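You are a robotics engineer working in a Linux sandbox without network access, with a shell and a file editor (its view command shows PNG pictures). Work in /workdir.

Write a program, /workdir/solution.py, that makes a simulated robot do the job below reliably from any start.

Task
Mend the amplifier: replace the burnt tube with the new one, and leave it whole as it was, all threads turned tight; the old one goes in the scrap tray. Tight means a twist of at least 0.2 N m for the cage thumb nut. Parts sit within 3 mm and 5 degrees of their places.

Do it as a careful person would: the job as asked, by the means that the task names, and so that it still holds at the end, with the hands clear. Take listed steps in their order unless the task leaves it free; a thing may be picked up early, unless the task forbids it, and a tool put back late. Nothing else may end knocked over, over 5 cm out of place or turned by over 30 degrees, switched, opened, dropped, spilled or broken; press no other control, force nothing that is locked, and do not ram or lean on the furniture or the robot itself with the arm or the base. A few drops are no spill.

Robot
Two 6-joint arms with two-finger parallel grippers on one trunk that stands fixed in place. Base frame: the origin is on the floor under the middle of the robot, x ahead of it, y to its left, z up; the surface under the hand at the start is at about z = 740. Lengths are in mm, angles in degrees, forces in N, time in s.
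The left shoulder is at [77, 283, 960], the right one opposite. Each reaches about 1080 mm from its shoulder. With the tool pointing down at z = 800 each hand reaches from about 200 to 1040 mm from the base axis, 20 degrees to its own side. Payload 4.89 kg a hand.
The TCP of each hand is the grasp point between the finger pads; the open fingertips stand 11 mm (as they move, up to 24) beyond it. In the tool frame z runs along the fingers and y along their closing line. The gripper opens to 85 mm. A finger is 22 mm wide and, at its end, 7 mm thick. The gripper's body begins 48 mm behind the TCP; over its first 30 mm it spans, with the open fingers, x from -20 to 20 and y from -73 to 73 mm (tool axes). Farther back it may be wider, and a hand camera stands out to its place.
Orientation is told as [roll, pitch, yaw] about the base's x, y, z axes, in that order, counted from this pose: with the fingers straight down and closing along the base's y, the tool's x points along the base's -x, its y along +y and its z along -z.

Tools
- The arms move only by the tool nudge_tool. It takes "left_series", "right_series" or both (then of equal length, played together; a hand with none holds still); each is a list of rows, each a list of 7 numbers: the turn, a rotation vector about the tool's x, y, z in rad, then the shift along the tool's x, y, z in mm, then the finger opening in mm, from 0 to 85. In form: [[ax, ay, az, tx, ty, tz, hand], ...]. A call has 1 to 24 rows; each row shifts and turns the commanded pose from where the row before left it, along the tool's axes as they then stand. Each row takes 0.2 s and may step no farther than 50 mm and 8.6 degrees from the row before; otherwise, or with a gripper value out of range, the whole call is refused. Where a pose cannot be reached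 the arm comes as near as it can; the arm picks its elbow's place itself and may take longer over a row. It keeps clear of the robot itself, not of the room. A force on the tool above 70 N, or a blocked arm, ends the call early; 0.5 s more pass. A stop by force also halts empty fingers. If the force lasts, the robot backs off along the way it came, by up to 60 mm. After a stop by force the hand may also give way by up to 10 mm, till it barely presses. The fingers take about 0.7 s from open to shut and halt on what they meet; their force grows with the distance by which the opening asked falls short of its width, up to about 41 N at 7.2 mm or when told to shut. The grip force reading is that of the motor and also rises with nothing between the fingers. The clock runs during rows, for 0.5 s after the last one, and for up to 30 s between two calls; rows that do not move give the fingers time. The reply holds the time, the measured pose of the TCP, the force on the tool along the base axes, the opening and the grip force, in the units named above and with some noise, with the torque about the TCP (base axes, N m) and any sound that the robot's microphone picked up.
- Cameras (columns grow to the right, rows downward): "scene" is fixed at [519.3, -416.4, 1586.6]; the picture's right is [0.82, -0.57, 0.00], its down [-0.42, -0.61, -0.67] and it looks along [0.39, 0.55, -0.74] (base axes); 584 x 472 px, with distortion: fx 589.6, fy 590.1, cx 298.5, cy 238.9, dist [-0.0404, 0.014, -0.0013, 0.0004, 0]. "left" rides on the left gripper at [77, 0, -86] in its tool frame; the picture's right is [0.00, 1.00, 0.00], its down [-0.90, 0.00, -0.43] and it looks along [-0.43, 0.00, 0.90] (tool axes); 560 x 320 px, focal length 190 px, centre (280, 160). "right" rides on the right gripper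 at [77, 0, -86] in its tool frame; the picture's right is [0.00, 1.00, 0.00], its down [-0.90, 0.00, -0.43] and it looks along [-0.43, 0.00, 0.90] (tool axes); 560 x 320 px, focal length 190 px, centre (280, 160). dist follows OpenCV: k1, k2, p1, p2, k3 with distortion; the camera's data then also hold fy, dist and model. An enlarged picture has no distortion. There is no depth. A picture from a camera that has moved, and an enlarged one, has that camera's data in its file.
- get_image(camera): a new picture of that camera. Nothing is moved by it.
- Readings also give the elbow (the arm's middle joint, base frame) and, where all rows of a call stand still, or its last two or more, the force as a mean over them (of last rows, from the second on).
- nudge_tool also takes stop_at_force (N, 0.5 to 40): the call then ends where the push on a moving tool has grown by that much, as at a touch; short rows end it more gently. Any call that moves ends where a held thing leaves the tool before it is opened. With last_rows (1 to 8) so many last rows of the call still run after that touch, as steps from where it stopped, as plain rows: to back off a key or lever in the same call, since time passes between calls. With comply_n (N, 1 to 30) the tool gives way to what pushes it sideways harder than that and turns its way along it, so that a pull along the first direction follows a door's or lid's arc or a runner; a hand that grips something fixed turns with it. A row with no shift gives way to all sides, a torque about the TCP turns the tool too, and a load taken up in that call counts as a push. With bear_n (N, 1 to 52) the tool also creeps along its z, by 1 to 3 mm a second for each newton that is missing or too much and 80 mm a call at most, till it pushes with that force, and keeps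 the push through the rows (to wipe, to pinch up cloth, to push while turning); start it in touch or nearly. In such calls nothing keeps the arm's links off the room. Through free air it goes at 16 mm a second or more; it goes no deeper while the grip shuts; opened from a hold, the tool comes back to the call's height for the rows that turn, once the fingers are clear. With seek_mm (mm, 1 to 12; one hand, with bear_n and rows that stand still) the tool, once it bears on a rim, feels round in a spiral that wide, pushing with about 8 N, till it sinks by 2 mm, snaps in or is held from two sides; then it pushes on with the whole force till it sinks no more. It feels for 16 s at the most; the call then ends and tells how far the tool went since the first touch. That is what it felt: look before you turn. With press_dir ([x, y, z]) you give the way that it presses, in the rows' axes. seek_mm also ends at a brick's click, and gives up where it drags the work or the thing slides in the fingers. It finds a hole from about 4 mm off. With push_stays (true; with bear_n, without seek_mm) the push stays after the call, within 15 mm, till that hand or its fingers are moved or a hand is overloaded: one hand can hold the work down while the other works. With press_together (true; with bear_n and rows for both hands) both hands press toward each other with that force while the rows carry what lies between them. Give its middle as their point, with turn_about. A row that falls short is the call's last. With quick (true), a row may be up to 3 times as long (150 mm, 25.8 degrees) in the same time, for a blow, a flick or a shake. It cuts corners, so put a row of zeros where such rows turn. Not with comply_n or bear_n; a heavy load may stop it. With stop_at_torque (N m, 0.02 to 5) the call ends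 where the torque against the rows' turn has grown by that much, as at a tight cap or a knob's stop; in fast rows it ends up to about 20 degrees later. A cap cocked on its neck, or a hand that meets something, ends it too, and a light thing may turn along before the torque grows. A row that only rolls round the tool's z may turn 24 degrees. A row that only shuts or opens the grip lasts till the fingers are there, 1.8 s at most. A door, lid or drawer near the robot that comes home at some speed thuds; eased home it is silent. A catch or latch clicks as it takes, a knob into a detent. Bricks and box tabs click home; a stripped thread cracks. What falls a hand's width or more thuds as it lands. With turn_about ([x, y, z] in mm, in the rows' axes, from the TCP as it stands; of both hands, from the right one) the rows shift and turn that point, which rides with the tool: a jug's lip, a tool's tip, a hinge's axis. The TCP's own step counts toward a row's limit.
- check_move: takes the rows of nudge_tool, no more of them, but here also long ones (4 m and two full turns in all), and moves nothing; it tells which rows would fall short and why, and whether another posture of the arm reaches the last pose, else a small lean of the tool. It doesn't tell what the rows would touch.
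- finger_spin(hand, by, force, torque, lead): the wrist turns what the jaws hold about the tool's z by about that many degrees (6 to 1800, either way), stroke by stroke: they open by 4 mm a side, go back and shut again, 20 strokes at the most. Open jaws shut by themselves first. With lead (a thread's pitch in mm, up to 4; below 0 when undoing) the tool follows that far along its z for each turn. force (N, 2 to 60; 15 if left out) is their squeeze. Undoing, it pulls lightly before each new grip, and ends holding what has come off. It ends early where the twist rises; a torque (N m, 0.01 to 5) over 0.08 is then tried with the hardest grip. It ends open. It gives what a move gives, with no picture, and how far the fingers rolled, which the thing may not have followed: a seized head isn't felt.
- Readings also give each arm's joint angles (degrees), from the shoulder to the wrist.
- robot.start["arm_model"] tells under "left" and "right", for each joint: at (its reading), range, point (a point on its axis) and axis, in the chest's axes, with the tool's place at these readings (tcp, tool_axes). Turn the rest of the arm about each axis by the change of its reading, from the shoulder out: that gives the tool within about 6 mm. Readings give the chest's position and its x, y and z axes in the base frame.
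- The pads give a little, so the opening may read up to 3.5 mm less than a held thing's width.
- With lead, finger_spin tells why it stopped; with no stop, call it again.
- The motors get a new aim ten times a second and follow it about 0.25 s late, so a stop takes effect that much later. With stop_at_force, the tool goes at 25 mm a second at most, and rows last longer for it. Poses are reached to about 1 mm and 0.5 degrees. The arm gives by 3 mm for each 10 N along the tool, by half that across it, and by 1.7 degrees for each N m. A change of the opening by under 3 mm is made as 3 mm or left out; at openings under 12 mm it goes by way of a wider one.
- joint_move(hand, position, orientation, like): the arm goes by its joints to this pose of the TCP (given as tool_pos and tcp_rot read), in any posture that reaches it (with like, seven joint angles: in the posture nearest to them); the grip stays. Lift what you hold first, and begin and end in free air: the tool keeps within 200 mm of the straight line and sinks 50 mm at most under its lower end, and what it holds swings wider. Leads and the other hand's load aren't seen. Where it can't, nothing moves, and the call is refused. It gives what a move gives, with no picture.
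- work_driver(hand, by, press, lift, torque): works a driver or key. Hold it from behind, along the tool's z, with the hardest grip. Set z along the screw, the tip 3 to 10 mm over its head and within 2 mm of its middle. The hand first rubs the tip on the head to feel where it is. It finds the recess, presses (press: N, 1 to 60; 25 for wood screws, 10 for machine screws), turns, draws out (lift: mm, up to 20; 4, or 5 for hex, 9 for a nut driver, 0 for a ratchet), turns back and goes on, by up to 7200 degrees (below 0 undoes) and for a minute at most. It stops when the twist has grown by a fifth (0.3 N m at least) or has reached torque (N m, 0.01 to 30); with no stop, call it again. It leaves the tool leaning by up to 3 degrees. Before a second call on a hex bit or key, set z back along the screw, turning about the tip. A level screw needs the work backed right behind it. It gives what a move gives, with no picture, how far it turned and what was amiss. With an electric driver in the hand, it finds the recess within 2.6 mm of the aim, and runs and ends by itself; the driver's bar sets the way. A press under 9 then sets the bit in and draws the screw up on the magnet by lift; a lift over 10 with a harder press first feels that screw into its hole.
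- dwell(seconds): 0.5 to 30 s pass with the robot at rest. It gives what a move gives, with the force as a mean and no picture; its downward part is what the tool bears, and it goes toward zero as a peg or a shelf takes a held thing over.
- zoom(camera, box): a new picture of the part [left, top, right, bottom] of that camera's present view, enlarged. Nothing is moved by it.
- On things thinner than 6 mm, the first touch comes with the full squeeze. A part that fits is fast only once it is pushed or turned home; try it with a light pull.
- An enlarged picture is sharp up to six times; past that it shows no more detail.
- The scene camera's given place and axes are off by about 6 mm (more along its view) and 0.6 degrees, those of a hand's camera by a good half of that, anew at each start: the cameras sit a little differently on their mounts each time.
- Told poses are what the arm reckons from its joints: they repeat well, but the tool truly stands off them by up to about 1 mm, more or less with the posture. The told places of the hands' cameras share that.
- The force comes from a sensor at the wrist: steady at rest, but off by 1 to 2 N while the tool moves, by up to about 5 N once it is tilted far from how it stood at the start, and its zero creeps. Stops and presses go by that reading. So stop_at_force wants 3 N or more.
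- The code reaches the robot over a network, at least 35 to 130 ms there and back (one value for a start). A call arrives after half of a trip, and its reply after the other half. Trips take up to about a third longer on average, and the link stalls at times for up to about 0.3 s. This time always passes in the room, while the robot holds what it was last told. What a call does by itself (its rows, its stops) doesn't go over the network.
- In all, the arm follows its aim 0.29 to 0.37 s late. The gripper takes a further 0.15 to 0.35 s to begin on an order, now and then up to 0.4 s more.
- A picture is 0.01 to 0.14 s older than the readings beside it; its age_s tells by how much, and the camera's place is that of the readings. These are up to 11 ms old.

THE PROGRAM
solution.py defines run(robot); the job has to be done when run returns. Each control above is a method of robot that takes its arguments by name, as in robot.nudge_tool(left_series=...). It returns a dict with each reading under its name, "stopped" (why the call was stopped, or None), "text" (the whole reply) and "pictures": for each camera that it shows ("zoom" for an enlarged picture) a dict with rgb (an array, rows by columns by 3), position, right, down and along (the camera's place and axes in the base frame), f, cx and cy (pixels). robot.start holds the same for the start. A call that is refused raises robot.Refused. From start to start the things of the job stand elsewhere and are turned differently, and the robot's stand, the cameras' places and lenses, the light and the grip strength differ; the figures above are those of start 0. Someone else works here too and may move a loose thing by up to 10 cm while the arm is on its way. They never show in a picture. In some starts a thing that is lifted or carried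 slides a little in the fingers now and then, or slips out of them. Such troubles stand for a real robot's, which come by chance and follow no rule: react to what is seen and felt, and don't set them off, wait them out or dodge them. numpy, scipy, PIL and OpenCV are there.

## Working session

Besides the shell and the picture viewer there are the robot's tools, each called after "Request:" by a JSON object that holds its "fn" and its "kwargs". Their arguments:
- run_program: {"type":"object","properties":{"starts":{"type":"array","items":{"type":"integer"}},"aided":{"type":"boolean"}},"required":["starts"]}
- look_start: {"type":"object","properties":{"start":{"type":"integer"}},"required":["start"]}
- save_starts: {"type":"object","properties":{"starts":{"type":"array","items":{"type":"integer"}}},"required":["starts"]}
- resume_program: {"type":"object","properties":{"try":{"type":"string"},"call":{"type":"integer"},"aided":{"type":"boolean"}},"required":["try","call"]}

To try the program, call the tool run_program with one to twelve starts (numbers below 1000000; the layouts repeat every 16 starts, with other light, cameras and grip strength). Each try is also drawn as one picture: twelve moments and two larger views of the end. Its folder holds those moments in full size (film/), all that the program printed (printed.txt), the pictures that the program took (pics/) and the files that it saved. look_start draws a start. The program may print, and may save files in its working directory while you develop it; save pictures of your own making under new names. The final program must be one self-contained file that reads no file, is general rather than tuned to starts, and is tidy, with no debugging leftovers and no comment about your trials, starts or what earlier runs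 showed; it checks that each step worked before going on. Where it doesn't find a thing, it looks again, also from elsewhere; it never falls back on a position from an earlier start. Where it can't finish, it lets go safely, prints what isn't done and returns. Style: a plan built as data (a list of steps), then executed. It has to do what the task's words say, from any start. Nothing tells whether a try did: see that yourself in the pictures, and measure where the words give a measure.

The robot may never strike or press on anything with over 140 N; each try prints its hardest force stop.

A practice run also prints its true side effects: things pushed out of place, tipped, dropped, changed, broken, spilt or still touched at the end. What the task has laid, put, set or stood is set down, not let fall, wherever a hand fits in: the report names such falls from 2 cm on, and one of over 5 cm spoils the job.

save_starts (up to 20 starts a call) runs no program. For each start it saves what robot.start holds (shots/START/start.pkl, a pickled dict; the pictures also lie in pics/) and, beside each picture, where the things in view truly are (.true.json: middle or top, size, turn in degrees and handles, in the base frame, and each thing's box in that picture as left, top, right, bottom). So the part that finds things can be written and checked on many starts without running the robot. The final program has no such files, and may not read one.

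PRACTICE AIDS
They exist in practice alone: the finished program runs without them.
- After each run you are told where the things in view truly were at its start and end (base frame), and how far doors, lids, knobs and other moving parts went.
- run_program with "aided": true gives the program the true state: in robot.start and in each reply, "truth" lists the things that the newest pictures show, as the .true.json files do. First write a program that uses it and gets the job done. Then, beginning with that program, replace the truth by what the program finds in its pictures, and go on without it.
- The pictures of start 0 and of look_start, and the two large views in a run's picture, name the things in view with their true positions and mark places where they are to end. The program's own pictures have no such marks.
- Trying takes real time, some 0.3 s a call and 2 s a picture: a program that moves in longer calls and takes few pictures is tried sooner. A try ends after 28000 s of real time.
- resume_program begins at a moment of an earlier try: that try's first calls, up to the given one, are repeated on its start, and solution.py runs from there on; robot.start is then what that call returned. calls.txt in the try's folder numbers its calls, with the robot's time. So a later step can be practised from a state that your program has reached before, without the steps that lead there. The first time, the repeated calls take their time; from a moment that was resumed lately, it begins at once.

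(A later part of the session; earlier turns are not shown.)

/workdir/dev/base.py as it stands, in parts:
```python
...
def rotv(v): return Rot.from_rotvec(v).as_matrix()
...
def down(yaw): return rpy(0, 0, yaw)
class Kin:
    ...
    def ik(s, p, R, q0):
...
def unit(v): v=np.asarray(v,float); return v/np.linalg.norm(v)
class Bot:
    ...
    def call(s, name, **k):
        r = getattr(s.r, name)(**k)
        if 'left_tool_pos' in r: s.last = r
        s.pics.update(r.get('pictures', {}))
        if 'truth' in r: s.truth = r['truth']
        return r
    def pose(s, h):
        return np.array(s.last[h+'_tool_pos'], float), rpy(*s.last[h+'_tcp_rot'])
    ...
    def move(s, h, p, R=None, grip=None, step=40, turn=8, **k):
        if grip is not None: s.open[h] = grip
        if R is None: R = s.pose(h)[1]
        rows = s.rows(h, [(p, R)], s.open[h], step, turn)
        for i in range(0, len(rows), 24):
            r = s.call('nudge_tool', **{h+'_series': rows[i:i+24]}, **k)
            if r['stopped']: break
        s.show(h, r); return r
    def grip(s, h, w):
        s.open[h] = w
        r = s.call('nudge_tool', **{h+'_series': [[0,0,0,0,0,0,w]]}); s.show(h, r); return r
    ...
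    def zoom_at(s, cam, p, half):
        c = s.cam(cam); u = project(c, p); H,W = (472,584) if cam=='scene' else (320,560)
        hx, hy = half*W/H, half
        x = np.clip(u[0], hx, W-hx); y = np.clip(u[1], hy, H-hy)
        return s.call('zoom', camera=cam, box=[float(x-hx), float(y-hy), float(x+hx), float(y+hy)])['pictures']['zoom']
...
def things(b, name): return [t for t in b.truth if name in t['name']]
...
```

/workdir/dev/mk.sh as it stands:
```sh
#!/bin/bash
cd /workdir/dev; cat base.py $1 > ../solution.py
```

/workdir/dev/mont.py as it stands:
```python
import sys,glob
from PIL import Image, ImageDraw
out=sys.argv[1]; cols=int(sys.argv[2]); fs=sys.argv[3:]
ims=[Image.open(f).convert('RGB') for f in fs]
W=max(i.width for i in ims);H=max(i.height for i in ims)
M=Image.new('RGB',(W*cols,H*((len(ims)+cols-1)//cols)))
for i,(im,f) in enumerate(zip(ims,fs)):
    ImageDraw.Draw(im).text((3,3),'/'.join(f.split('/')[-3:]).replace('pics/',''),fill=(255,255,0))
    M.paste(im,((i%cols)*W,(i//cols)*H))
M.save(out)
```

Request:
{"fn": "resume_program", "kwargs": {"try": "005_start0", "call": 78, "aided": true}}

```text
start 0: the program ran to its end; ended at 522 s after 35 calls; force stops 0; side effects: none; picture: runs/007_start0/film.png
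truly, at the start (base frame, mm): black tube cage middle [870.0, 140.0, 836.0], turned -90.0 degrees; new tube middle [857.0, -137.0, 762.0], turned -41.0 degrees; red screening can middle [870.0, 140.0, 833.0], turned -90.0 degrees; cage thumb nut middle [870.0, 214.0, 879.0], turned -90.0 degrees; cage thumb nut middle [870.0, 66.0, 879.0], turned -90.0 degrees; amp scrap top [960.0, -150.0, 755.0], turned -90.0 degrees
truly, at the end (base frame, mm): black tube cage middle [700.0, 330.0, 776.0], turned -90.0 degrees; new tube middle [858.0, -138.0, 762.0], turned -41.0 degrees; red screening can middle [896.0, 441.0, 765.0], turned 180.0 degrees; cage thumb nut middle [850.0, 320.0, 757.0], turned 90.0 degrees; cage thumb nut middle [850.0, 370.0, 757.0], turned -89.0 degrees; burnt tube middle [870.0, 140.0, 829.0], turned -90.0 degrees; amp scrap top [960.0, -150.0, 755.0], turned -90.0 degrees; amplifier chassis middle [895.0, 140.0, 818.0], turned -90.0 degrees; amplifier repair board middle [940.0, 140.0, 751.0], turned -90.0 degrees; scrap tray middle [960.0, -150.0, 765.0], turned -90.0 degrees; tube amplifier leaflet middle [1193.0, 136.0, 873.0], turned -89.0 degrees
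503.5 left [870.1, 139.5, 930.4] [-0.2, -0.1, 90.0] F [0.0, 0.1, -0.3] T [-0.01, 0.03, -0.01] w 28.1 g 40.8  []
505.9 left [899.1, 440.5, 928.9] [0.0, 0.2, 89.9] F [-0.2, -0.6, -0.2] T [0.08, -0.01, 0.01] w 28.1 g 40.8  []
507.2 left [900.0, 439.7, 819.5] [0.0, 0.2, 90.0] F [-0.1, -0.2, 0.5] T [0.02, 0.01, 0.03] w 28.1 g 41.5  []
[('red screening can', [900.0, 433.0, 797.0], -90.0, 69, [30.0, 28.0, 62.0])]
508.8 left [900.1, 440.4, 811.8] [-0.2, -0.2, 90.5] F [0.2, -0.2, 0.4] T [0.03, 0.05, 0.04] w 28.1 g 40.7  []
[('red screening can', [900.0, 434.0, 789.0], -90.0, 68, [30.0, 28.0, 62.0])]
510.1 left [899.8, 439.7, 809.1] [0.1, 0.2, 90.0] F [0.0, -0.2, 0.4] T [0.02, 0.02, 0.03] w 28.1 g 40.9  []
[('red screening can', [900.0, 433.0, 786.0], -90.0, 69, [30.0, 28.0, 62.0])]
511.3 left [900.3, 440.6, 807.4] [0.1, 0.2, 90.0] F [0.0, -0.3, 0.4] T [0.03, 0.02, 0.04] w 28.1 g 40.4  []
[('red screening can', [900.0, 434.0, 784.0], -90.0, 69, [30.0, 28.0, 62.0])]
512.5 left [899.8, 439.7, 804.9] [0.2, -0.6, 90.0] F [0.1, 0.0, 0.4] T [-0.03, 0.04, 0.02] w 28.1 g 41.1  []
[('red screening can', [900.0, 433.0, 782.0], -89.0, 68, [30.0, 28.0, 62.0])]
513.5 left [899.8, 439.7, 802.9] [0.0, 0.2, 90.0] F [-0.1, -0.3, 0.4] T [0.04, 0.01, 0.02] w 28.1 g 40.4  []
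[('red screening can', [900.0, 433.0, 780.0], -90.0, 69, [30.0, 28.0, 62.0])]
514.5 left [900.1, 440.5, 801.2] [0.0, 0.2, 90.0] F [0.2, -0.3, 0.8] T [0.06, 0.05, 0.02] w 28.1 g 41.0  []
[('red screening can', [900.0, 434.0, 778.0], -90.0, 69, [30.0, 28.0, 62.0])]
515.7 left [900.2, 440.1, 799.4] [-0.3, -0.2, 90.0] F [-0.1, -0.3, 0.2] T [0.04, 0.01, 0.02] w 28.1 g 41.1  []
[('red screening can', [900.0, 433.0, 777.0], -90.0, 69, [30.0, 28.0, 62.0])]
517.2 left [900.2, 440.1, 799.3] [-0.3, -0.2, 90.0] F [0.1, -0.4, 0.5] T [0.05, 0.03, 0.01] w 32.0 g 0.0  []
[('red screening can', [895.0, 441.0, 765.0], 180.0, 90, [30.0, 28.0, 62.0])]
519.0 left [900.2, 440.1, 799.4] [-0.3, -0.2, 90.0] F [0.0, -0.4, 0.4] T [0.05, 0.02, 0.0] w 36.0 g 0.0  []
[('red screening can', [896.0, 441.0, 765.0], 180.0, 90, [30.0, 28.0, 62.0])]
520.5 left [900.2, 440.1, 799.4] [-0.3, -0.2, 90.0] F [0.1, -0.2, 0.5] T [0.03, 0.04, 0.01] w 45.2 g 0.0  []
[('red screening can', [896.0, 441.0, 765.0], 180.0, 90, [30.0, 28.0, 62.0])]
521.7 left [899.7, 440.7, 859.3] [0.0, 0.2, 90.0] F [0.1, -0.3, 0.1] T [0.05, 0.06, -0.02] w 45.2 g 0.0  []
[('red screening can', [896.0, 441.0, 765.0], 180.0, 90, [30.0, 28.0, 62.0])]
```

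```bash
cd /workdir; d=$(ls -d runs/* | tail -1); echo $d; cut -c1-200 $d/printed.txt; python3 dev/mont.py pics/m.png 3 $(ls $d/pics/*zoom.png | tail -9)
```

```text
runs/007_start0
503.5 left [870.1, 139.5, 930.4] [-0.2, -0.1, 90.0] F [0.0, 0.1, -0.3] T [-0.01, 0.03, -0.01] w 28.1 g 40.8  []
505.9 left [899.1, 440.5, 928.9] [0.0, 0.2, 89.9] F [-0.2, -0.6, -0.2] T [0.08, -0.01, 0.01] w 28.1 g 40.8  []
507.2 left [900.0, 439.7, 819.5] [0.0, 0.2, 90.0] F [-0.1, -0.2, 0.5] T [0.02, 0.01, 0.03] w 28.1 g 41.5  []
[('red screening can', [900.0, 433.0, 797.0], -90.0, 69, [30.0, 28.0, 62.0])]
508.8 left [900.1, 440.4, 811.8] [-0.2, -0.2, 90.5] F [0.2, -0.2, 0.4] T [0.03, 0.05, 0.04] w 28.1 g 40.7  []
[('red screening can', [900.0, 434.0, 789.0], -90.0, 68, [30.0, 28.0, 62.0])]
510.1 left [899.8, 439.7, 809.1] [0.1, 0.2, 90.0] F [0.0, -0.2, 0.4] T [0.02, 0.02, 0.03] w 28.1 g 40.9  []
[('red screening can', [900.0, 433.0, 786.0], -90.0, 69, [30.0, 28.0, 62.0])]
511.3 left [900.3, 440.6, 807.4] [0.1, 0.2, 90.0] F [0.0, -0.3, 0.4] T [0.03, 0.02, 0.04] w 28.1 g 40.4  []
[('red screening can', [900.0, 434.0, 784.0], -90.0, 69, [30.0, 28.0, 62.0])]
512.5 left [899.8, 439.7, 804.9] [0.2, -0.6, 90.0] F [0.1, 0.0, 0.4] T [-0.03, 0.04, 0.02] w 28.1 g 41.1  []
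[('red screening can', [900.0, 433.0, 782.0], -89.0, 68, [30.0, 28.0, 62.0])]
513.5 left [899.8, 439.7, 802.9] [0.0, 0.2, 90.0] F [-0.1, -0.3, 0.4] T [0.04, 0.01, 0.02] w 28.1 g 40.4  []
[('red screening can', [900.0, 433.0, 780.0], -90.0, 69, [30.0, 28.0, 62.0])]
514.5 left [900.1, 440.5, 801.2] [0.0, 0.2, 90.0] F [0.2, -0.3, 0.8] T [0.06, 0.05, 0.02] w 28.1 g 41.0  []
[('red screening can', [900.0, 434.0, 778.0], -90.0, 69, [30.0, 28.0, 62.0])]
515.7 left [900.2, 440.1, 799.4] [-0.3, -0.2, 90.0] F [-0.1, -0.3, 0.2] T [0.04, 0.01, 0.02] w 28.1 g 41.1  []
[('red screening can', [900.0, 433.0, 777.0], -90.0, 69, [30.0, 28.0, 62.0])]
517.2 left [900.2, 440.1, 799.3] [-0.3, -0.2, 90.0] F [0.1, -0.4, 0.5] T [0.05, 0.03, 0.01] w 32.0 g 0.0  []
[('red screening can', [895.0, 441.0, 765.0], 180.0, 90, [30.0, 28.0, 62.0])]
519.0 left [900.2, 440.1, 799.4] [-0.3, -0.2, 90.0] F [0.0, -0.4, 0.4] T [0.05, 0.02, 0.0] w 36.0 g 0.0  []
[('red screening can', [896.0, 441.0, 765.0], 180.0, 90, [30.0, 28.0, 62.0])]
520.5 left [900.2, 440.1, 799.4] [-0.3, -0.2, 90.0] F [0.1, -0.2, 0.5] T [0.03, 0.04, 0.01] w 45.2 g 0.0  []
[('red screening can', [896.0, 441.0, 765.0], 180.0, 90, [30.0, 28.0, 62.0])]
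521.7 left [899.7, 440.7, 859.3] [0.0, 0.2, 90.0] F [0.1, -0.3, 0.1] T [0.05, 0.06, -0.02] w 45.2 g 0.0  []
[('red screening can', [896.0, 441.0, 765.0], 180.0, 90, [30.0, 28.0, 62.0])]
```

View /workdir/pics/m.png

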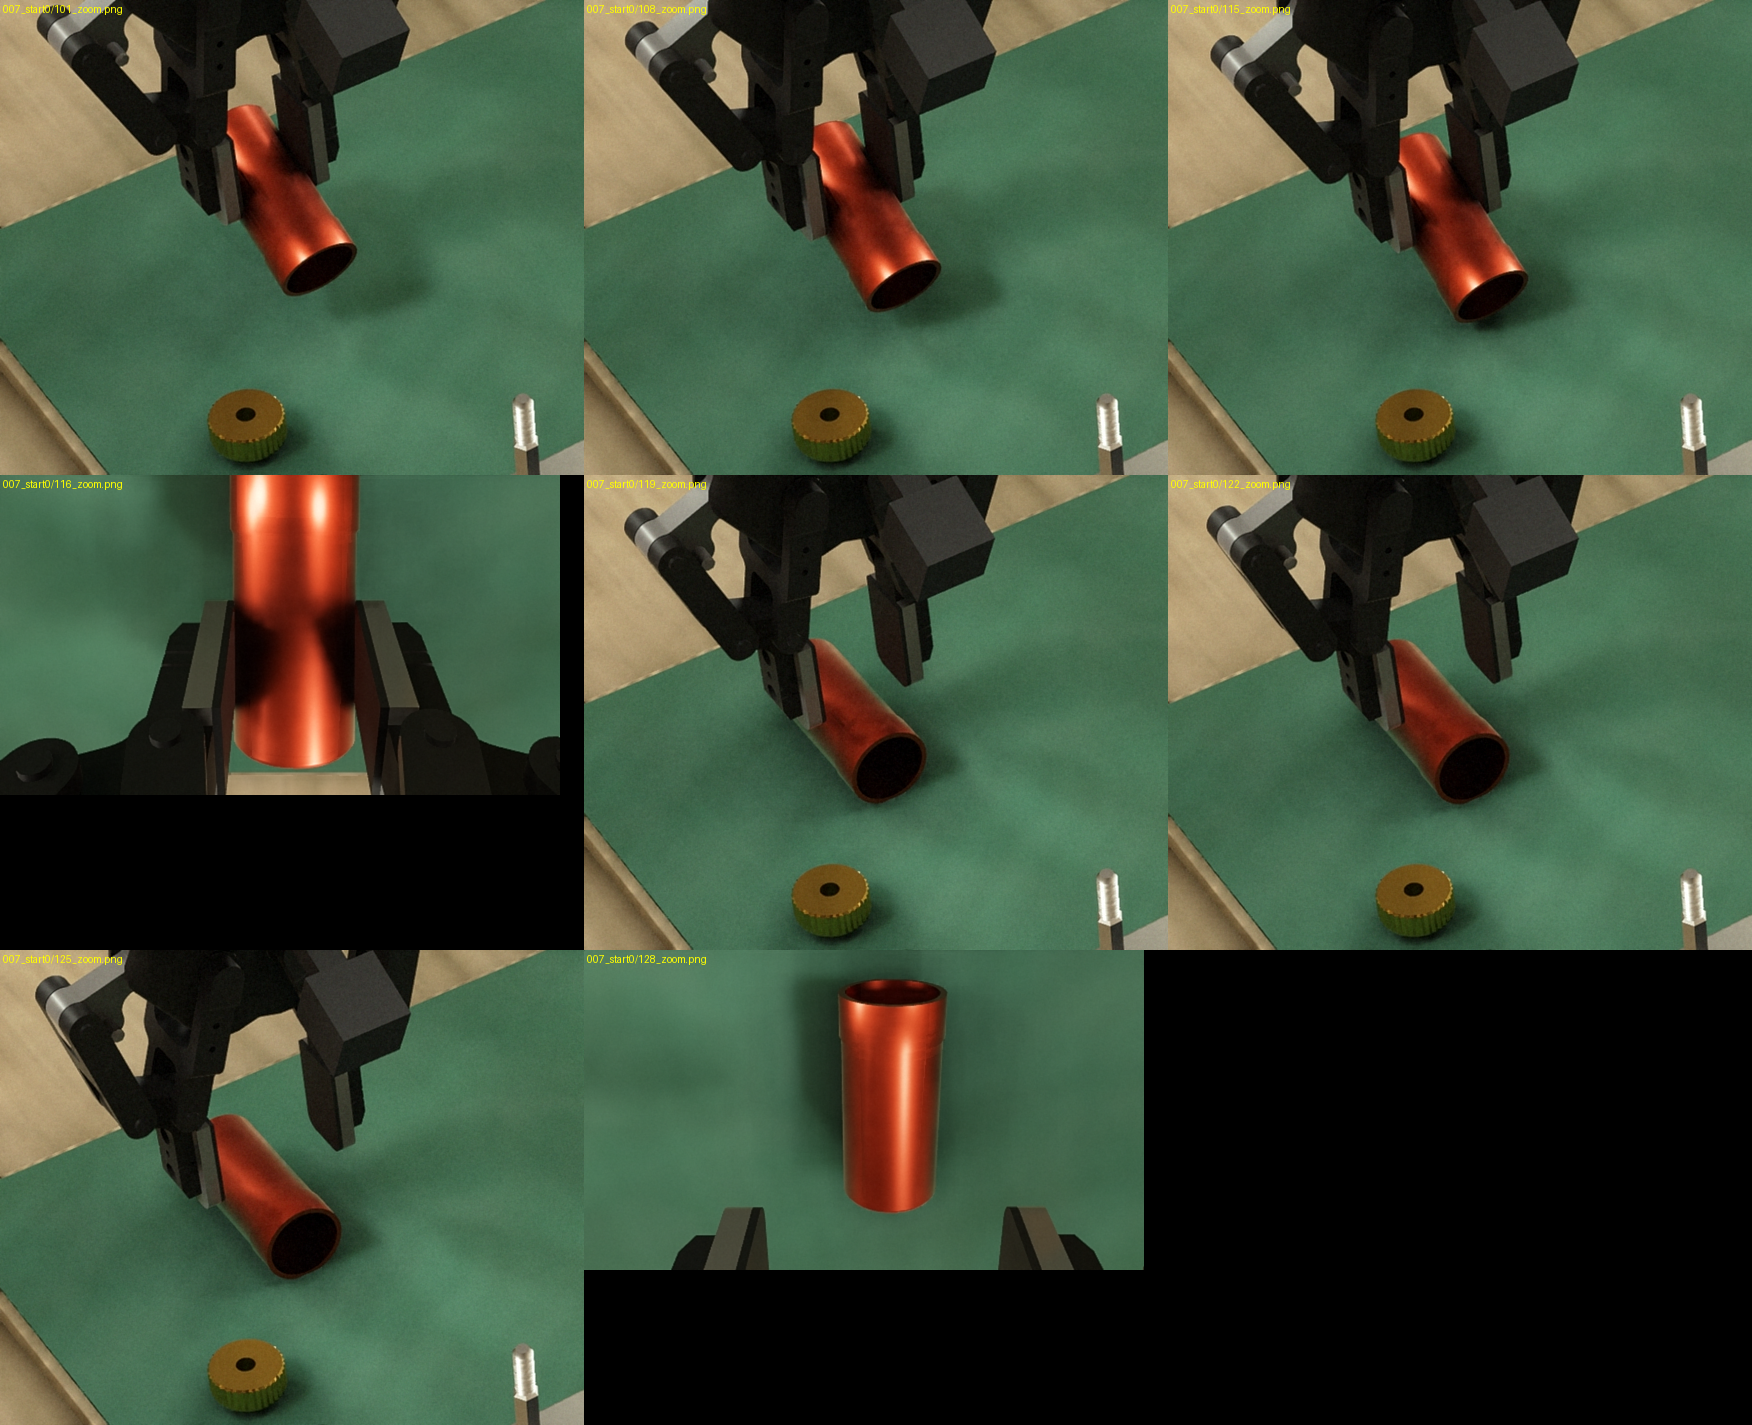

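```bash
cd /workdir/dev; cat > e6.py <<'E'
def run(robot):
    b = Bot(robot); b.show=lambda h,r: print('STOP',r['stopped']) if r['stopped'] else ([print(l) for l in r['text'].split('\n') if l.startswith('heard')])
    K=Kin(robot.start,'right'); log=[]
    def shot(tag,p=None,half=40):
        c=b.call('get_image',camera='right')['pictures']['right'] if p is None else b.zoom_at('right',p,half)
        log.append(dict(tag=tag,pic=c,read={k:v for k,v in b.last.items() if k!='pictures'},truth=b.truth))
    def tube():
        t=[t for t in b.truth if t['name']=='new tube']
        return t[0] if t else None
    def rel(tag):
        shot(tag); t=tube(); p,R=b.pose('right')
        if t: print(tag,b.last['clock'],t['centre'],t['yaw'],t['tilt'],'in hand',(R.T@(t['centre']-p)).round(1),'w',b.last['right_width'])
        else: print(tag,'unseen',b.last['right_width'])
    amp=np.array(things(b,'tube cage')[0]['centre'])
    def reach(p,yaw):
        for lean in range(0,30,3):
            d=unit([p[0]-60,p[1]+420,0]); R=rotv(np.cross(d,[0,0,1])*np.radians(lean))@down(yaw)
            q=K.ik(np.array(p,float)+[0,0,40],R,K.at)
            if q is not None and q[2]>18: return R
    b.move('right',[800,amp[1]-230,930],reach([800,amp[1]-230,900],0)); rel('over')
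    for rep in range(3):
        for k in range(3):
            t=tube(); c=np.array(t['centre']); y=(t['yaw']+90+180)%360-180
            ys=[y,(y+360)%360-180]
            ys=[a for a in ys if abs(a)<150]
            y=max(ys,key=lambda a:np.linalg.norm((c+down(a)@[77,0,0]-amp)[:2]))
            R=reach(c,y)
            b.move('right',c-R@[0,0,65],R,grip=85); rel('near')
            if np.linalg.norm(tube()['centre']-c)<5: break
        shot('nearzoom',c,45)
        c=np.array(tube()['centre'])
        b.move('right',c-R@[0,0,45],R,grip=34)
        b.move('right',c-R@[0,0,17],R,stop_at_force=6)
        b.grip('right',0); rel('gripped'); shot('held',c,50)
        p,R=b.pose('right')
        b.move('right',p+[0,0,50],R,step=15); rel('lifted')
        for q in ([650,-100,830],[650,-250,830],[700,-100,830]):
            if b.last['right_width']<10: break
            b.move('right',q,R); rel('carried')
        if b.last['right_width']>10:
            shot('held2',b.pose('right')[0]+R@[0,0,17],50)
            b.move('right',[700,-100,790],R)
            b.move('right',[700,-100,755],R,stop_at_force=4)
            b.grip('right',34)
        p,R=b.pose('right')
        b.move('right',p+[0,0,70],R); rel('released')
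        if tube() is None: break
    pickle.dump(log,open('log.pkl','wb'))
E
./mk.sh e6.py
```

```text
(no output)
```

Request:
{"fn": "run_program", "kwargs": {"starts": [1,2,3,4,5,6,7,8,9,10,11,12], "aided": true}}

```text
start 1: the program ran to its end; ended at 58 s after 68 calls; force stops 0; side effects: none; picture: runs/008_start1/film.png
truly, at the start (base frame, mm): black tube cage middle [870.0, 140.0, 836.0], turned -90.0 degrees; new tube middle [877.0, -113.0, 762.0], turned 26.0 degrees; red screening can middle [870.0, 140.0, 833.0], turned -90.0 degrees; cage thumb nut middle [870.0, 214.0, 879.0], turned -90.0 degrees; cage thumb nut middle [870.0, 66.0, 879.0], turned -90.0 degrees; amp scrap top [960.0, -150.0, 755.0], turned -90.0 degrees
truly, at the end (base frame, mm): black tube cage middle [870.0, 140.0, 836.0], turned -90.0 degrees; new tube middle [700.0, -100.0, 750.0], turned 26.0 degrees; red screening can middle [870.0, 140.0, 833.0], turned -90.0 degrees; cage thumb nut middle [870.0, 214.0, 879.0], turned -90.0 degrees; cage thumb nut middle [870.0, 66.0, 879.0], turned -90.0 degrees; amp scrap top [960.0, -150.0, 755.0], turned -90.0 degrees; scrap tray middle [960.0, -150.0, 765.0], turned -90.0 degrees; amplifier chassis middle [895.0, 140.0, 818.0], turned -90.0 degrees; amplifier repair board middle [940.0, 140.0, 751.0], turned -90.0 degrees
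over 2.5 [877.0, -113.0, 762.0] 26.0 90 in hand [-78.3 -23.7 168.6] w 85.2
near 6.2 [877.0, -113.0, 762.0] 26.0 90 in hand [-0.4  0.9 64.8] w 85.2
gripped 10.9 [877.0, -113.0, 762.0] 17.0 90 in hand [-0.2  0.2 17.3] w 21.6
lifted 12.4 [877.0, -113.0, 812.0] 16.0 90 in hand [-0.2 -0.2 17.6] w 21.6
carried 14.3 [650.0, -99.0, 812.0] 67.0 90 in hand [-0.7  0.2 17.7] w 21.6
carried 15.8 [650.0, -249.0, 813.0] 67.0 90 in hand [-0.7 -0.2 17.2] w 21.6
carried 17.4 [700.0, -99.0, 812.0] -1.0 90 in hand [-0.6 -0.  18. ] w 21.6
STOP stopped in row 1 (right hand): the force on the tool changed by as much as was asked; the commanded pose now lies on the row's line, as far along as the tool got
released 22.8 [702.0, -98.0, 751.0] 26.0 90 in hand [-0.4 -2.6 87.7] w 33.6
near 24.4 [702.0, -98.0, 751.0] 26.0 90 in hand [ 0.4  0.4 64.6] w 85.2
gripped 29.3 [702.0, -98.0, 750.0] 26.0 90 in hand [-0.1 -0.2 18.2] w 20.8
lifted 30.9 [702.0, -98.0, 800.0] 26.0 90 in hand [-0.1 -0.  17.8] w 20.8
carried 32.0 [650.0, -100.0, 812.0] 26.0 90 in hand [ 0.5  0.2 17.8] w 20.8
carried 33.5 [649.0, -251.0, 813.0] 26.0 90 in hand [ 0.   0.5 17.1] w 20.8
carried 35.2 [701.0, -100.0, 813.0] 26.0 90 in hand [ 0.8  0.1 17.3] w 20.8
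STOP stopped in row 1 (right hand): the force on the tool changed by as much as was asked; the commanded pose now lies on the row's line, as far along as the tool got
released 40.6 [700.0, -101.0, 750.0] 26.0 90 in hand [ 1.1  0.9 88.4] w 34.4
near 42.1 [700.0, -101.0, 750.0] 26.0 90 in hand [-0.6 -0.1 64.6] w 84.8
gripped 47.0 [700.0, -101.0, 750.0] 26.0 90 in hand [-0.2  0.2 17.3] w 20.8
lifted 48.5 [700.0, -101.0, 801.0] 26.0 90 in hand [-0.1 -0.  16.7] w 20.8
carried 49.6 [650.0, -100.0, 813.0] 26.0 90 in hand [-0.   0.1 17. ] w 20.8
carried 51.2 [649.0, -250.0, 813.0] 26.0 90 in hand [-0.3  0.2 16.6] w 20.8
carried 52.7 [700.0, -99.0, 813.0] 26.0 90 in hand [-0.2 -0.1 16.7] w 20.8
STOP stopped in row 1 (right hand): the force on the tool changed by as much as was asked; the commanded pose now lies on the row's line, as far along as the tool got
released 57.9 [700.0, -100.0, 750.0] 26.0 90 in hand [ 0.3  0.2 87.1] w 34.4

start 2: the program ran to its end; ended at 60 s after 68 calls; force stops 0; side effects: none; picture: runs/008_start2/film.png
truly, at the start (base frame, mm): black tube cage middle [870.0, 140.0, 836.0], turned -90.0 degrees; new tube middle [861.0, -121.0, 762.0], turned 38.0 degrees; red screening can middle [870.0, 140.0, 833.0], turned -90.0 degrees; cage thumb nut middle [870.0, 214.0, 879.0], turned -90.0 degrees; cage thumb nut middle [870.0, 66.0, 879.0], turned -90.0 degrees; amp scrap top [960.0, -150.0, 755.0], turned -90.0 degrees; amplifier chassis middle [895.0, 140.0, 818.0], turned -90.0 degrees; amplifier repair board middle [940.0, 140.0, 751.0], turned -90.0 degrees
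truly, at the end (base frame, mm): black tube cage middle [870.0, 140.0, 836.0], turned -90.0 degrees; new tube middle [700.0, -101.0, 750.0], turned 38.0 degrees; red screening can middle [870.0, 140.0, 833.0], turned -90.0 degrees; cage thumb nut middle [870.0, 214.0, 879.0], turned -90.0 degrees; cage thumb nut middle [870.0, 66.0, 879.0], turned -90.0 degrees; amp scrap top [960.0, -150.0, 755.0], turned -90.0 degrees; scrap tray middle [960.0, -150.0, 765.0], turned -90.0 degrees; amplifier chassis middle [895.0, 140.0, 818.0], turned -90.0 degrees; amplifier repair board middle [940.0, 140.0, 751.0], turned -90.0 degrees
over 2.3 [861.0, -121.0, 762.0] 38.0 90 in hand [-61.6 -31.2 168.2] w 85.2
near 6.6 [861.0, -121.0, 762.0] 38.0 90 in hand [-0.6  0.1 64.4] w 85.2
gripped 11.7 [861.0, -121.0, 762.0] 54.0 90 in hand [ 0.6 -0.  17.1] w 21.6
lifted 13.3 [861.0, -121.0, 812.0] 53.0 90 in hand [ 0.7 -0.2 17.7] w 21.6
carried 15.3 [650.0, -101.0, 812.0] 60.0 90 in hand [ 0.7  1.  17. ] w 21.6
carried 16.9 [650.0, -251.0, 813.0] 49.0 90 in hand [ 0.6  0.3 17.3] w 21.6
carried 18.4 [700.0, -101.0, 812.0] 54.0 90 in hand [ 1.4  0.2 17.5] w 21.6
STOP stopped in row 1 (right hand): the force on the tool changed by as much as was asked; the commanded pose now lies on the row's line, as far along as the tool got
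released 23.8 [702.0, -99.0, 751.0] 38.0 90 in hand [ 1.  -2.3 86.7] w 33.7
near 25.4 [702.0, -99.0, 751.0] 38.0 90 in hand [ 0.3 -0.5 65.5] w 85.2
gripped 30.2 [702.0, -99.0, 750.0] 38.0 90 in hand [-0.1  0.1 18. ] w 20.7
lifted 31.9 [703.0, -100.0, 800.0] 38.0 90 in hand [ 0.6  0.4 17.6] w 20.7
carried 33.0 [650.0, -100.0, 813.0] 38.0 90 in hand [-0.4  0.4 17.2] w 20.7
carried 34.6 [650.0, -251.0, 813.0] 38.0 90 in hand [ 0.1  0.1 17.4] w 20.7
carried 36.3 [700.0, -100.0, 813.0] 38.0 90 in hand [ 0.9  0.5 16.9] w 20.7
STOP stopped in row 1 (right hand): the force on the tool changed by as much as was asked; the commanded pose now lies on the row's line, as far along as the tool got
released 41.7 [700.0, -100.0, 750.0] 38.0 90 in hand [-0.2  1.2 87.8] w 34.3
near 43.3 [700.0, -100.0, 750.0] 38.0 90 in hand [-0.5 -0.5 65.1] w 84.8
gripped 48.3 [700.0, -101.0, 750.0] 38.0 90 in hand [ 0.8  0.9 16.3] w 20.7
lifted 49.9 [700.0, -100.0, 800.0] 38.0 90 in hand [ 0.3  0.4 16.2] w 20.7
carried 51.1 [650.0, -100.0, 814.0] 38.0 90 in hand [ 0.3  0.2 15.9] w 20.7
carried 52.7 [650.0, -251.0, 814.0] 38.0 90 in hand [ 1.1  0.1 16.5] w 20.7
carried 54.4 [701.0, -100.0, 814.0] 38.0 90 in hand [ 0.6 -0.  16.3] w 20.7
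STOP stopped in row 1 (right hand): the force on the tool changed by as much as was asked; the commanded pose now lies on the row's line, as far along as the tool got
released 60.2 [700.0, -101.0, 750.0] 38.0 90 in hand [ 1.2  0.2 86.2] w 34.3

start 3: the program ran to its end; ended at 56 s after 68 calls; force stops 0; side effects: none; picture: runs/008_start3/film.png
truly, at the start (base frame, mm): black tube cage middle [870.0, 190.0, 836.0], turned -90.0 degrees; new tube middle [829.0, 29.0, 762.0], turned -16.0 degrees; red screening can middle [870.0, 190.0, 833.0], turned -90.0 degrees; cage thumb nut middle [870.0, 264.0, 879.0], turned -90.0 degrees; cage thumb nut middle [870.0, 116.0, 879.0], turned -90.0 degrees; amp scrap top [960.0, -100.0, 755.0], turned -90.0 degrees; scrap tray middle [960.0, -100.0, 765.0], turned -90.0 degrees
truly, at the end (base frame, mm): black tube cage middle [870.0, 190.0, 836.0], turned -90.0 degrees; new tube middle [700.0, -101.0, 750.0], turned -16.0 degrees; red screening can middle [870.0, 190.0, 833.0], turned -90.0 degrees; cage thumb nut middle [870.0, 264.0, 879.0], turned -90.0 degrees; cage thumb nut middle [870.0, 116.0, 879.0], turned -90.0 degrees; amp scrap top [960.0, -100.0, 755.0], turned -90.0 degrees; scrap tray middle [960.0, -100.0, 765.0], turned -90.0 degrees; amplifier chassis middle [895.0, 190.0, 818.0], turned -90.0 degrees; amplifier repair board middle [940.0, 190.0, 751.0], turned -90.0 degrees
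over 1.9 [829.0, 29.0, 762.0] -16.0 90 in hand [-30.6  68.5 168.3] w 85.2
near 4.5 [829.0, 29.0, 762.0] -16.0 90 in hand [ 0.4  0.3 65. ] w 85.2
gripped 9.1 [829.0, 29.0, 762.0] -21.0 90 in hand [ 0.2  0.5 17. ] w 21.2
lifted 10.6 [829.0, 29.0, 812.0] -20.0 90 in hand [-0.   0.2 17. ] w 21.2
carried 12.5 [650.0, -100.0, 813.0] -24.0 90 in hand [ 0.   0.  17.4] w 21.2
carried 14.9 [650.0, -249.0, 814.0] -21.0 90 in hand [ 0.2  0.2 17. ] w 21.2
carried 17.2 [700.0, -101.0, 812.0] -24.0 90 in hand [-0.1  0.2 17.8] w 21.2
STOP stopped in row 1 (right hand): the force on the tool changed by as much as was asked; the commanded pose now lies on the row's line, as far along as the tool got
released 22.3 [702.0, -100.0, 751.0] -16.0 90 in hand [-0.8 -2.  87.4] w 34.0
near 23.8 [702.0, -100.0, 751.0] -16.0 90 in hand [ 0.1 -0.4 64.7] w 85.2
gripped 28.5 [702.0, -100.0, 750.0] -16.0 90 in hand [ 0.   0.2 18.4] w 20.7
lifted 30.0 [702.0, -101.0, 800.0] -16.0 90 in hand [ 0.7  0.2 18.3] w 20.7
carried 31.1 [650.0, -100.0, 812.0] -16.0 90 in hand [ 0.5  0.5 18.1] w 20.7
carried 32.6 [649.0, -251.0, 812.0] -16.0 90 in hand [ 1.2 -0.1 18.4] w 20.7
carried 34.1 [700.0, -100.0, 812.0] -16.0 90 in hand [ 0.2  0.1 18.2] w 20.7
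STOP stopped in row 1 (right hand): the force on the tool changed by as much as was asked; the commanded pose now lies on the row's line, as far along as the tool got
released 39.3 [700.0, -100.0, 750.0] -16.0 90 in hand [ 0.  -0.1 87.8] w 34.3
near 41.0 [700.0, -100.0, 750.0] -16.0 90 in hand [-0.8  0.2 65.4] w 85.2
gripped 45.6 [700.0, -100.0, 750.0] -16.0 90 in hand [-0.2 -0.4 17. ] w 20.7
lifted 47.1 [700.0, -101.0, 800.0] -16.0 90 in hand [ 0.6 -0.1 16.5] w 20.7
carried 48.2 [650.0, -100.0, 814.0] -16.0 90 in hand [-0.3  0.1 16.6] w 20.7
carried 49.7 [649.0, -250.0, 813.0] -16.0 90 in hand [ 0.2  0.3 16.4] w 20.7
carried 51.2 [700.0, -99.0, 813.0] -16.0 90 in hand [-0.   0.5 16.7] w 20.7
STOP stopped in row 1 (right hand): the force on the tool changed by as much as was asked; the commanded pose now lies on the row's line, as far along as the tool got
released 56.3 [700.0, -101.0, 750.0] -16.0 90 in hand [-0.  -0.5 86.5] w 34.3

start 4: the program ran to its end; ended at 65 s after 68 calls; force stops 0; side effects: none; picture: runs/008_start4/film.png
truly, at the start (base frame, mm): black tube cage middle [870.0, 140.0, 836.0], turned -90.0 degrees; new tube middle [808.0, -19.0, 762.0], turned 80.0 degrees; red screening can middle [870.0, 140.0, 833.0], turned -90.0 degrees; cage thumb nut middle [870.0, 214.0, 879.0], turned -90.0 degrees; cage thumb nut middle [870.0, 66.0, 879.0], turned -90.0 degrees; amp scrap top [951.0, -81.0, 755.0], turned -75.0 degrees
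truly, at the end (base frame, mm): black tube cage middle [870.0, 140.0, 836.0], turned -90.0 degrees; new tube middle [701.0, -101.0, 750.0], turned 80.0 degrees; red screening can middle [870.0, 140.0, 833.0], turned -90.0 degrees; cage thumb nut middle [870.0, 214.0, 879.0], turned -90.0 degrees; cage thumb nut middle [870.0, 66.0, 879.0], turned -90.0 degrees; amp scrap top [951.0, -81.0, 755.0], turned -75.0 degrees; scrap tray middle [951.0, -81.0, 765.0], turned -75.0 degrees; amplifier chassis middle [895.0, 140.0, 818.0], turned -90.0 degrees; amplifier repair board middle [940.0, 140.0, 751.0], turned -90.0 degrees
over 2.8 [808.0, -19.0, 762.0] 80.0 91 in hand [ -8.4  69.8 167.6] w 85.3
near 4.6 [808.0, -19.0, 762.0] 80.0 91 in hand [ 0.3 -0.1 65.5] w 85.3
STOP stopped in row 1 (right hand): the force on the tool changed by as much as was asked; the commanded pose now lies on the row's line, as far along as the tool got
gripped 10.1 [809.0, -20.0, 761.0] 81.0 90 in hand [-1.4 -0.6 21.7] w 20.7
lifted 11.9 [809.0, -19.0, 811.0] 80.0 90 in hand [-1.   0.2 21.7] w 20.7
carried 13.8 [651.0, -99.0, 806.0] 80.0 90 in hand [-1.3  0.2 24.2] w 20.7
carried 15.7 [651.0, -251.0, 806.0] 80.0 90 in hand [-1.4 -0.1 23.6] w 20.7
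carried 17.4 [701.0, -100.0, 806.0] 80.0 90 in hand [-0.5 -0.2 23.9] w 20.7
STOP stopped in row 1 (right hand): the force on the tool changed by as much as was asked; the commanded pose now lies on the row's line, as far along as the tool got
released 22.9 [701.0, -100.0, 750.0] 80.0 90 in hand [-1.8  0.1 94.5] w 33.7
near 25.1 [701.0, -100.0, 750.0] 80.0 90 in hand [ 0.5  0.1 65.1] w 85.3
gripped 30.6 [701.0, -101.0, 750.0] 80.0 90 in hand [-0.5 -0.5 17.6] w 20.7
lifted 32.5 [701.0, -101.0, 800.0] 80.0 90 in hand [-0.6 -0.5 17.2] w 20.7
carried 33.9 [651.0, -100.0, 813.0] 80.0 90 in hand [-0.4 -0.4 17.6] w 20.7
carried 35.6 [649.0, -251.0, 812.0] 80.0 90 in hand [-0.1 -0.4 17. ] w 20.7
carried 37.3 [701.0, -100.0, 813.0] 80.0 90 in hand [-0.4 -0.4 17.2] w 20.7
STOP stopped in row 1 (right hand): the force on the tool changed by as much as was asked; the commanded pose now lies on the row's line, as far along as the tool got
released 43.4 [700.0, -100.0, 750.0] 80.0 90 in hand [-0.9  0.2 87.6] w 34.3
near 45.2 [700.0, -100.0, 750.0] 80.0 90 in hand [ 0.8  0.7 64.8] w 85.3
gripped 50.6 [700.0, -100.0, 750.0] 80.0 90 in hand [-0.4 -0.1 17. ] w 20.7
lifted 52.4 [700.0, -100.0, 801.0] 80.0 90 in hand [-0.1 -0.4 16.1] w 20.7
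carried 53.7 [650.0, -100.0, 814.0] 80.0 90 in hand [ 0.2 -0.1 16.4] w 20.7
carried 55.4 [650.0, -251.0, 812.0] 80.0 90 in hand [-0.1 -0.4 16.9] w 20.7
carried 58.0 [700.0, -100.0, 813.0] 79.0 90 in hand [ 0.1 -0.2 16.7] w 20.7
STOP stopped in row 1 (right hand): the force on the tool changed by as much as was asked; the commanded pose now lies on the row's line, as far along as the tool got
released 64.7 [701.0, -101.0, 750.0] 80.0 90 in hand [-0.9  0.2 86.8] w 34.3

start 5: the program ran to its end; ended at 66 s after 68 calls; force stops 0; side effects: none; picture: runs/008_start5/film.png
truly, at the start (base frame, mm): black tube cage middle [870.0, 140.0, 836.0], turned -90.0 degrees; new tube middle [881.0, -18.0, 762.0], turned 11.0 degrees; red screening can middle [870.0, 140.0, 833.0], turned -90.0 degrees; cage thumb nut middle [870.0, 214.0, 879.0], turned -90.0 degrees; cage thumb nut middle [870.0, 66.0, 879.0], turned -90.0 degrees; amp scrap top [960.0, -150.0, 755.0], turned -90.0 degrees
truly, at the end (base frame, mm): black tube cage middle [870.0, 140.0, 836.0], turned -90.0 degrees; new tube middle [700.0, -100.0, 750.0], turned 11.0 degrees; red screening can middle [870.0, 140.0, 833.0], turned -90.0 degrees; cage thumb nut middle [870.0, 214.0, 879.0], turned -90.0 degrees; cage thumb nut middle [870.0, 66.0, 879.0], turned -90.0 degrees; amp scrap top [960.0, -150.0, 755.0], turned -90.0 degrees; scrap tray middle [960.0, -150.0, 765.0], turned -90.0 degrees; amplifier chassis middle [895.0, 140.0, 818.0], turned -90.0 degrees; amplifier repair board middle [940.0, 140.0, 751.0], turned -90.0 degrees
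over 2.5 [881.0, -18.0, 762.0] 11.0 90 in hand [-80.6  72.1 167.8] w 85.2
near 6.0 [881.0, -18.0, 762.0] 11.0 90 in hand [-0.  -0.1 65.3] w 85.2
gripped 11.0 [881.0, -18.0, 762.0] 11.0 90 in hand [-0.3 -0.2 17.2] w 21.2
lifted 12.8 [881.0, -18.0, 812.0] 12.0 90 in hand [-0.1  0.  16.6] w 21.2
carried 15.0 [650.0, -101.0, 812.0] 12.0 90 in hand [ 0.5  0.6 16.9] w 21.2
carried 16.6 [651.0, -250.0, 813.0] 35.0 90 in hand [ 0.1  0.6 17.8] w 21.2
carried 19.1 [700.0, -100.0, 812.0] 14.0 90 in hand [-0.   0.2 17.7] w 21.2
STOP stopped in row 1 (right hand): the force on the tool changed by as much as was asked; the commanded pose now lies on the row's line, as far along as the tool got
released 25.4 [703.0, -99.0, 751.0] 11.0 90 in hand [-0.  2. 87.] w 33.7
near 27.2 [703.0, -99.0, 751.0] 11.0 90 in hand [ 0.7 -0.1 64.5] w 85.2
gripped 32.1 [703.0, -99.0, 750.0] 11.0 90 in hand [ 0.4 -0.1 17.6] w 20.7
lifted 33.8 [703.0, -99.0, 801.0] 11.0 90 in hand [-0.1  0.2 16.9] w 20.7
carried 35.1 [650.0, -100.0, 813.0] 11.0 90 in hand [ 0.1  0.2 17.4] w 20.7
carried 36.7 [650.0, -250.0, 813.0] 11.0 90 in hand [-0.1 -0.4 17.2] w 20.7
carried 38.4 [701.0, -100.0, 812.0] 11.0 90 in hand [ 0.6 -0.3 17.4] w 20.7
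STOP stopped in row 1 (right hand): the force on the tool changed by as much as was asked; the commanded pose now lies on the row's line, as far along as the tool got
released 44.1 [700.0, -100.0, 750.0] 11.0 90 in hand [ 0.1 -0.6 86.9] w 34.3
near 45.7 [700.0, -100.0, 750.0] 11.0 90 in hand [ 0.1  0.4 65.2] w 84.8
gripped 50.9 [700.0, -100.0, 751.0] 11.0 90 in hand [-0.3  0.1 15.2] w 20.7
lifted 52.6 [700.0, -100.0, 801.0] 11.0 90 in hand [-0.5 -0.1 15.8] w 20.7
carried 53.9 [650.0, -99.0, 814.0] 11.0 90 in hand [-0.6  0.1 15.6] w 20.7
carried 56.3 [650.0, -249.0, 814.0] 11.0 90 in hand [-0.2 -0.5 16.1] w 20.7
carried 58.8 [700.0, -102.0, 814.0] 11.0 90 in hand [ 0.3  0.3 15.5] w 20.7
STOP stopped in row 1 (right hand): the force on the tool changed by as much as was asked; the commanded pose now lies on the row's line, as far along as the tool got
released 65.3 [700.0, -100.0, 750.0] 11.0 90 in hand [ 0.9  0.5 86. ] w 34.3

start 6: the program ran to its end; ended at 59 s after 68 calls; force stops 0; side effects: none; picture: runs/008_start6/film.png
truly, at the start (base frame, mm): black tube cage middle [870.0, 140.0, 836.0], turned -90.0 degrees; new tube middle [835.0, -17.0, 762.0], turned -33.0 degrees; red screening can middle [870.0, 140.0, 833.0], turned -90.0 degrees; cage thumb nut middle [870.0, 214.0, 879.0], turned -90.0 degrees; cage thumb nut middle [870.0, 66.0, 879.0], turned -90.0 degrees; amp scrap top [960.0, -150.0, 755.0], turned -90.0 degrees
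truly, at the end (base frame, mm): black tube cage middle [870.0, 140.0, 836.0], turned -90.0 degrees; new tube middle [700.0, -100.0, 750.0], turned -33.0 degrees; cage thumb nut middle [870.0, 214.0, 879.0], turned -90.0 degrees; cage thumb nut middle [870.0, 66.0, 879.0], turned -90.0 degrees; amp scrap top [960.0, -150.0, 755.0], turned -90.0 degrees; scrap tray middle [960.0, -150.0, 765.0], turned -90.0 degrees; amplifier chassis middle [895.0, 140.0, 818.0], turned -90.0 degrees; amplifier repair board middle [940.0, 140.0, 751.0], turned -90.0 degrees
over 2.1 [835.0, -18.0, 762.0] -33.0 90 in hand [-35.9  71.1 168. ] w 85.1
near 4.4 [835.0, -18.0, 762.0] -33.0 90 in hand [ 0.2  0.9 63.8] w 85.1
gripped 9.3 [835.0, -18.0, 762.0] -33.0 90 in hand [-0.5  0.3 17.3] w 21.6
lifted 11.0 [835.0, -18.0, 811.0] -32.0 90 in hand [-0.6  0.1 18. ] w 21.6
carried 13.0 [651.0, -100.0, 813.0] -34.0 90 in hand [-0.6  0.3 17.5] w 21.6
carried 14.5 [651.0, -250.0, 812.0] -32.0 90 in hand [-0.4 -0.2 18. ] w 21.6
carried 16.1 [700.0, -98.0, 813.0] -33.0 90 in hand [-0.8 -0.  17.4] w 21.6
STOP stopped in row 1 (right hand): the force on the tool changed by as much as was asked; the commanded pose now lies on the row's line, as far along as the tool got
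released 21.5 [709.0, -106.0, 751.0] -33.0 90 in hand [ -0.8 -10.4  87.6] w 33.7
near 23.3 [709.0, -106.0, 751.0] -33.0 90 in hand [ 0.7  0.8 65.1] w 85.1
gripped 28.0 [710.0, -106.0, 751.0] -33.0 90 in hand [-0.5 -0.5 17.2] w 21.6
lifted 29.7 [709.0, -106.0, 801.0] -33.0 90 in hand [-0.2  0.  17.4] w 21.6
carried 30.8 [651.0, -100.0, 813.0] -33.0 90 in hand [-0.5 -0.4 17.2] w 21.6
carried 32.4 [650.0, -250.0, 812.0] -33.0 90 in hand [-0.2  0.  17.9] w 21.6
carried 34.0 [700.0, -99.0, 812.0] -33.0 90 in hand [-0.2 -0.4 17.8] w 21.6
STOP stopped in row 1 (right hand): the force on the tool changed by as much as was asked; the commanded pose now lies on the row's line, as far along as the tool got
released 39.4 [699.0, -99.0, 751.0] -33.0 90 in hand [ 0.   2.1 87. ] w 33.7
near 41.4 [699.0, -99.0, 751.0] -33.0 90 in hand [ 0.4 -0.9 65.3] w 85.1
gripped 46.3 [699.0, -99.0, 750.0] -33.0 90 in hand [ 0.   0.2 18.3] w 20.9
lifted 48.0 [699.0, -99.0, 801.0] -33.0 90 in hand [ 0.2  0.3 17.5] w 20.9
carried 49.1 [650.0, -100.0, 812.0] -33.0 90 in hand [-0.2  0.3 17.8] w 20.9
carried 50.7 [650.0, -250.0, 812.0] -33.0 90 in hand [ 0.3  0.3 18.1] w 20.9
carried 53.1 [700.0, -101.0, 812.0] -33.0 90 in hand [ 0.5 -0.3 17.7] w 20.9
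STOP stopped in row 1 (right hand): the force on the tool changed by as much as was asked; the commanded pose now lies on the row's line, as far along as the tool got
released 59.3 [700.0, -100.0, 750.0] -33.0 90 in hand [-0.6 -0.3 88. ] w 34.3

start 7: the program ran to its end; ended at 51 s after 58 calls; force stops 0; side effects: none; picture: runs/008_start7/film.png
truly, at the start (base frame, mm): black tube cage middle [870.0, 140.0, 836.0], turned -90.0 degrees; new tube middle [783.0, -3.0, 751.0], turned -92.0 degrees; red screening can middle [870.0, 140.0, 833.0], turned -90.0 degrees; cage thumb nut middle [870.0, 214.0, 879.0], turned -90.0 degrees; cage thumb nut middle [870.0, 66.0, 879.0], turned -90.0 degrees; amp scrap top [960.0, -150.0, 755.0], turned -90.0 degrees
truly, at the end (base frame, mm): black tube cage middle [870.0, 140.0, 836.0], turned -90.0 degrees; new tube middle [700.0, -100.0, 750.0], turned -1.0 degrees; red screening can middle [870.0, 140.0, 833.0], turned -90.0 degrees; cage thumb nut middle [870.0, 66.0, 879.0], turned -90.0 degrees; amp scrap top [960.0, -150.0, 755.0], turned -90.0 degrees; scrap tray middle [960.0, -150.0, 765.0], turned -90.0 degrees; amplifier chassis middle [895.0, 140.0, 818.0], turned -90.0 degrees; amplifier repair board middle [940.0, 140.0, 751.0], turned -90.0 degrees
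over 2.3 [783.0, -3.0, 751.0] -92.0 90 in hand [ 16.5  86.6 178.1] w 85.2
near 4.0 [783.0, -3.0, 751.0] -92.0 90 in hand [ 0.2  0.1 65.8] w 85.2
STOP stopped in row 1 (right hand): the force on the tool changed by as much as was asked; the commanded pose now lies on the row's line, as far along as the tool got
gripped 9.0 [785.0, 2.0, 750.0] -1.0 90 in hand [-2.3  5.1 34.6] w 0.0
STOP stopped in row 3 (right hand): the held thing left the tool; the commanded pose is now the measured one
lifted 10.2 [785.0, 2.0, 750.0] -1.0 90 in hand [-2.5  5.  62.3] w 0.0
released 11.5 [785.0, 2.0, 750.0] -1.0 90 in hand [ -2.2   4.9 132.3] w 0.0
near 14.7 [785.0, 2.0, 750.0] -1.0 90 in hand [-0.8  0.5 65.1] w 84.8
STOP stopped in row 1 (right hand): the force on the tool changed by as much as was asked; the commanded pose now lies on the row's line, as far along as the tool got
gripped 19.7 [786.0, 3.0, 751.0] -1.0 90 in hand [-1.1 -0.3 24.2] w 20.8
lifted 21.4 [785.0, 3.0, 799.0] -1.0 90 in hand [-1.2  0.5 24.6] w 20.8
carried 23.3 [650.0, -99.0, 807.0] -1.0 90 in hand [-0.7  0.1 23.9] w 20.8
carried 24.9 [649.0, -249.0, 805.0] -1.0 90 in hand [-1.   0.4 24.5] w 20.8
carried 26.7 [701.0, -99.0, 806.0] -2.0 90 in hand [-0.4  0.1 23.9] w 20.8
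STOP stopped in row 1 (right hand): the force on the tool changed by as much as was asked; the commanded pose now lies on the row's line, as far along as the tool got
released 32.2 [700.0, -100.0, 750.0] -1.0 90 in hand [-0.8  1.1 95.1] w 34.4
near 33.9 [700.0, -100.0, 750.0] -1.0 90 in hand [-0.1 -0.6 65.2] w 85.2
gripped 39.0 [700.0, -100.0, 750.0] -1.0 90 in hand [ 0.5  0.2 17.1] w 20.8
lifted 40.8 [700.0, -100.0, 801.0] -1.0 90 in hand [ 0.2  0.3 16. ] w 20.8
carried 42.0 [650.0, -101.0, 814.0] -1.0 90 in hand [ 0.6 -0.2 16.1] w 20.8
carried 43.6 [649.0, -251.0, 814.0] 0.0 90 in hand [ 1.   0.2 16. ] w 20.8
carried 45.2 [701.0, -100.0, 814.0] 0.0 90 in hand [ 0.1 -0.4 16.3] w 20.8
STOP stopped in row 1 (right hand): the force on the tool changed by as much as was asked; the commanded pose now lies on the row's line, as far along as the tool got
released 51.0 [700.0, -100.0, 750.0] -1.0 90 in hand [-0.  -0.3 86.6] w 34.4

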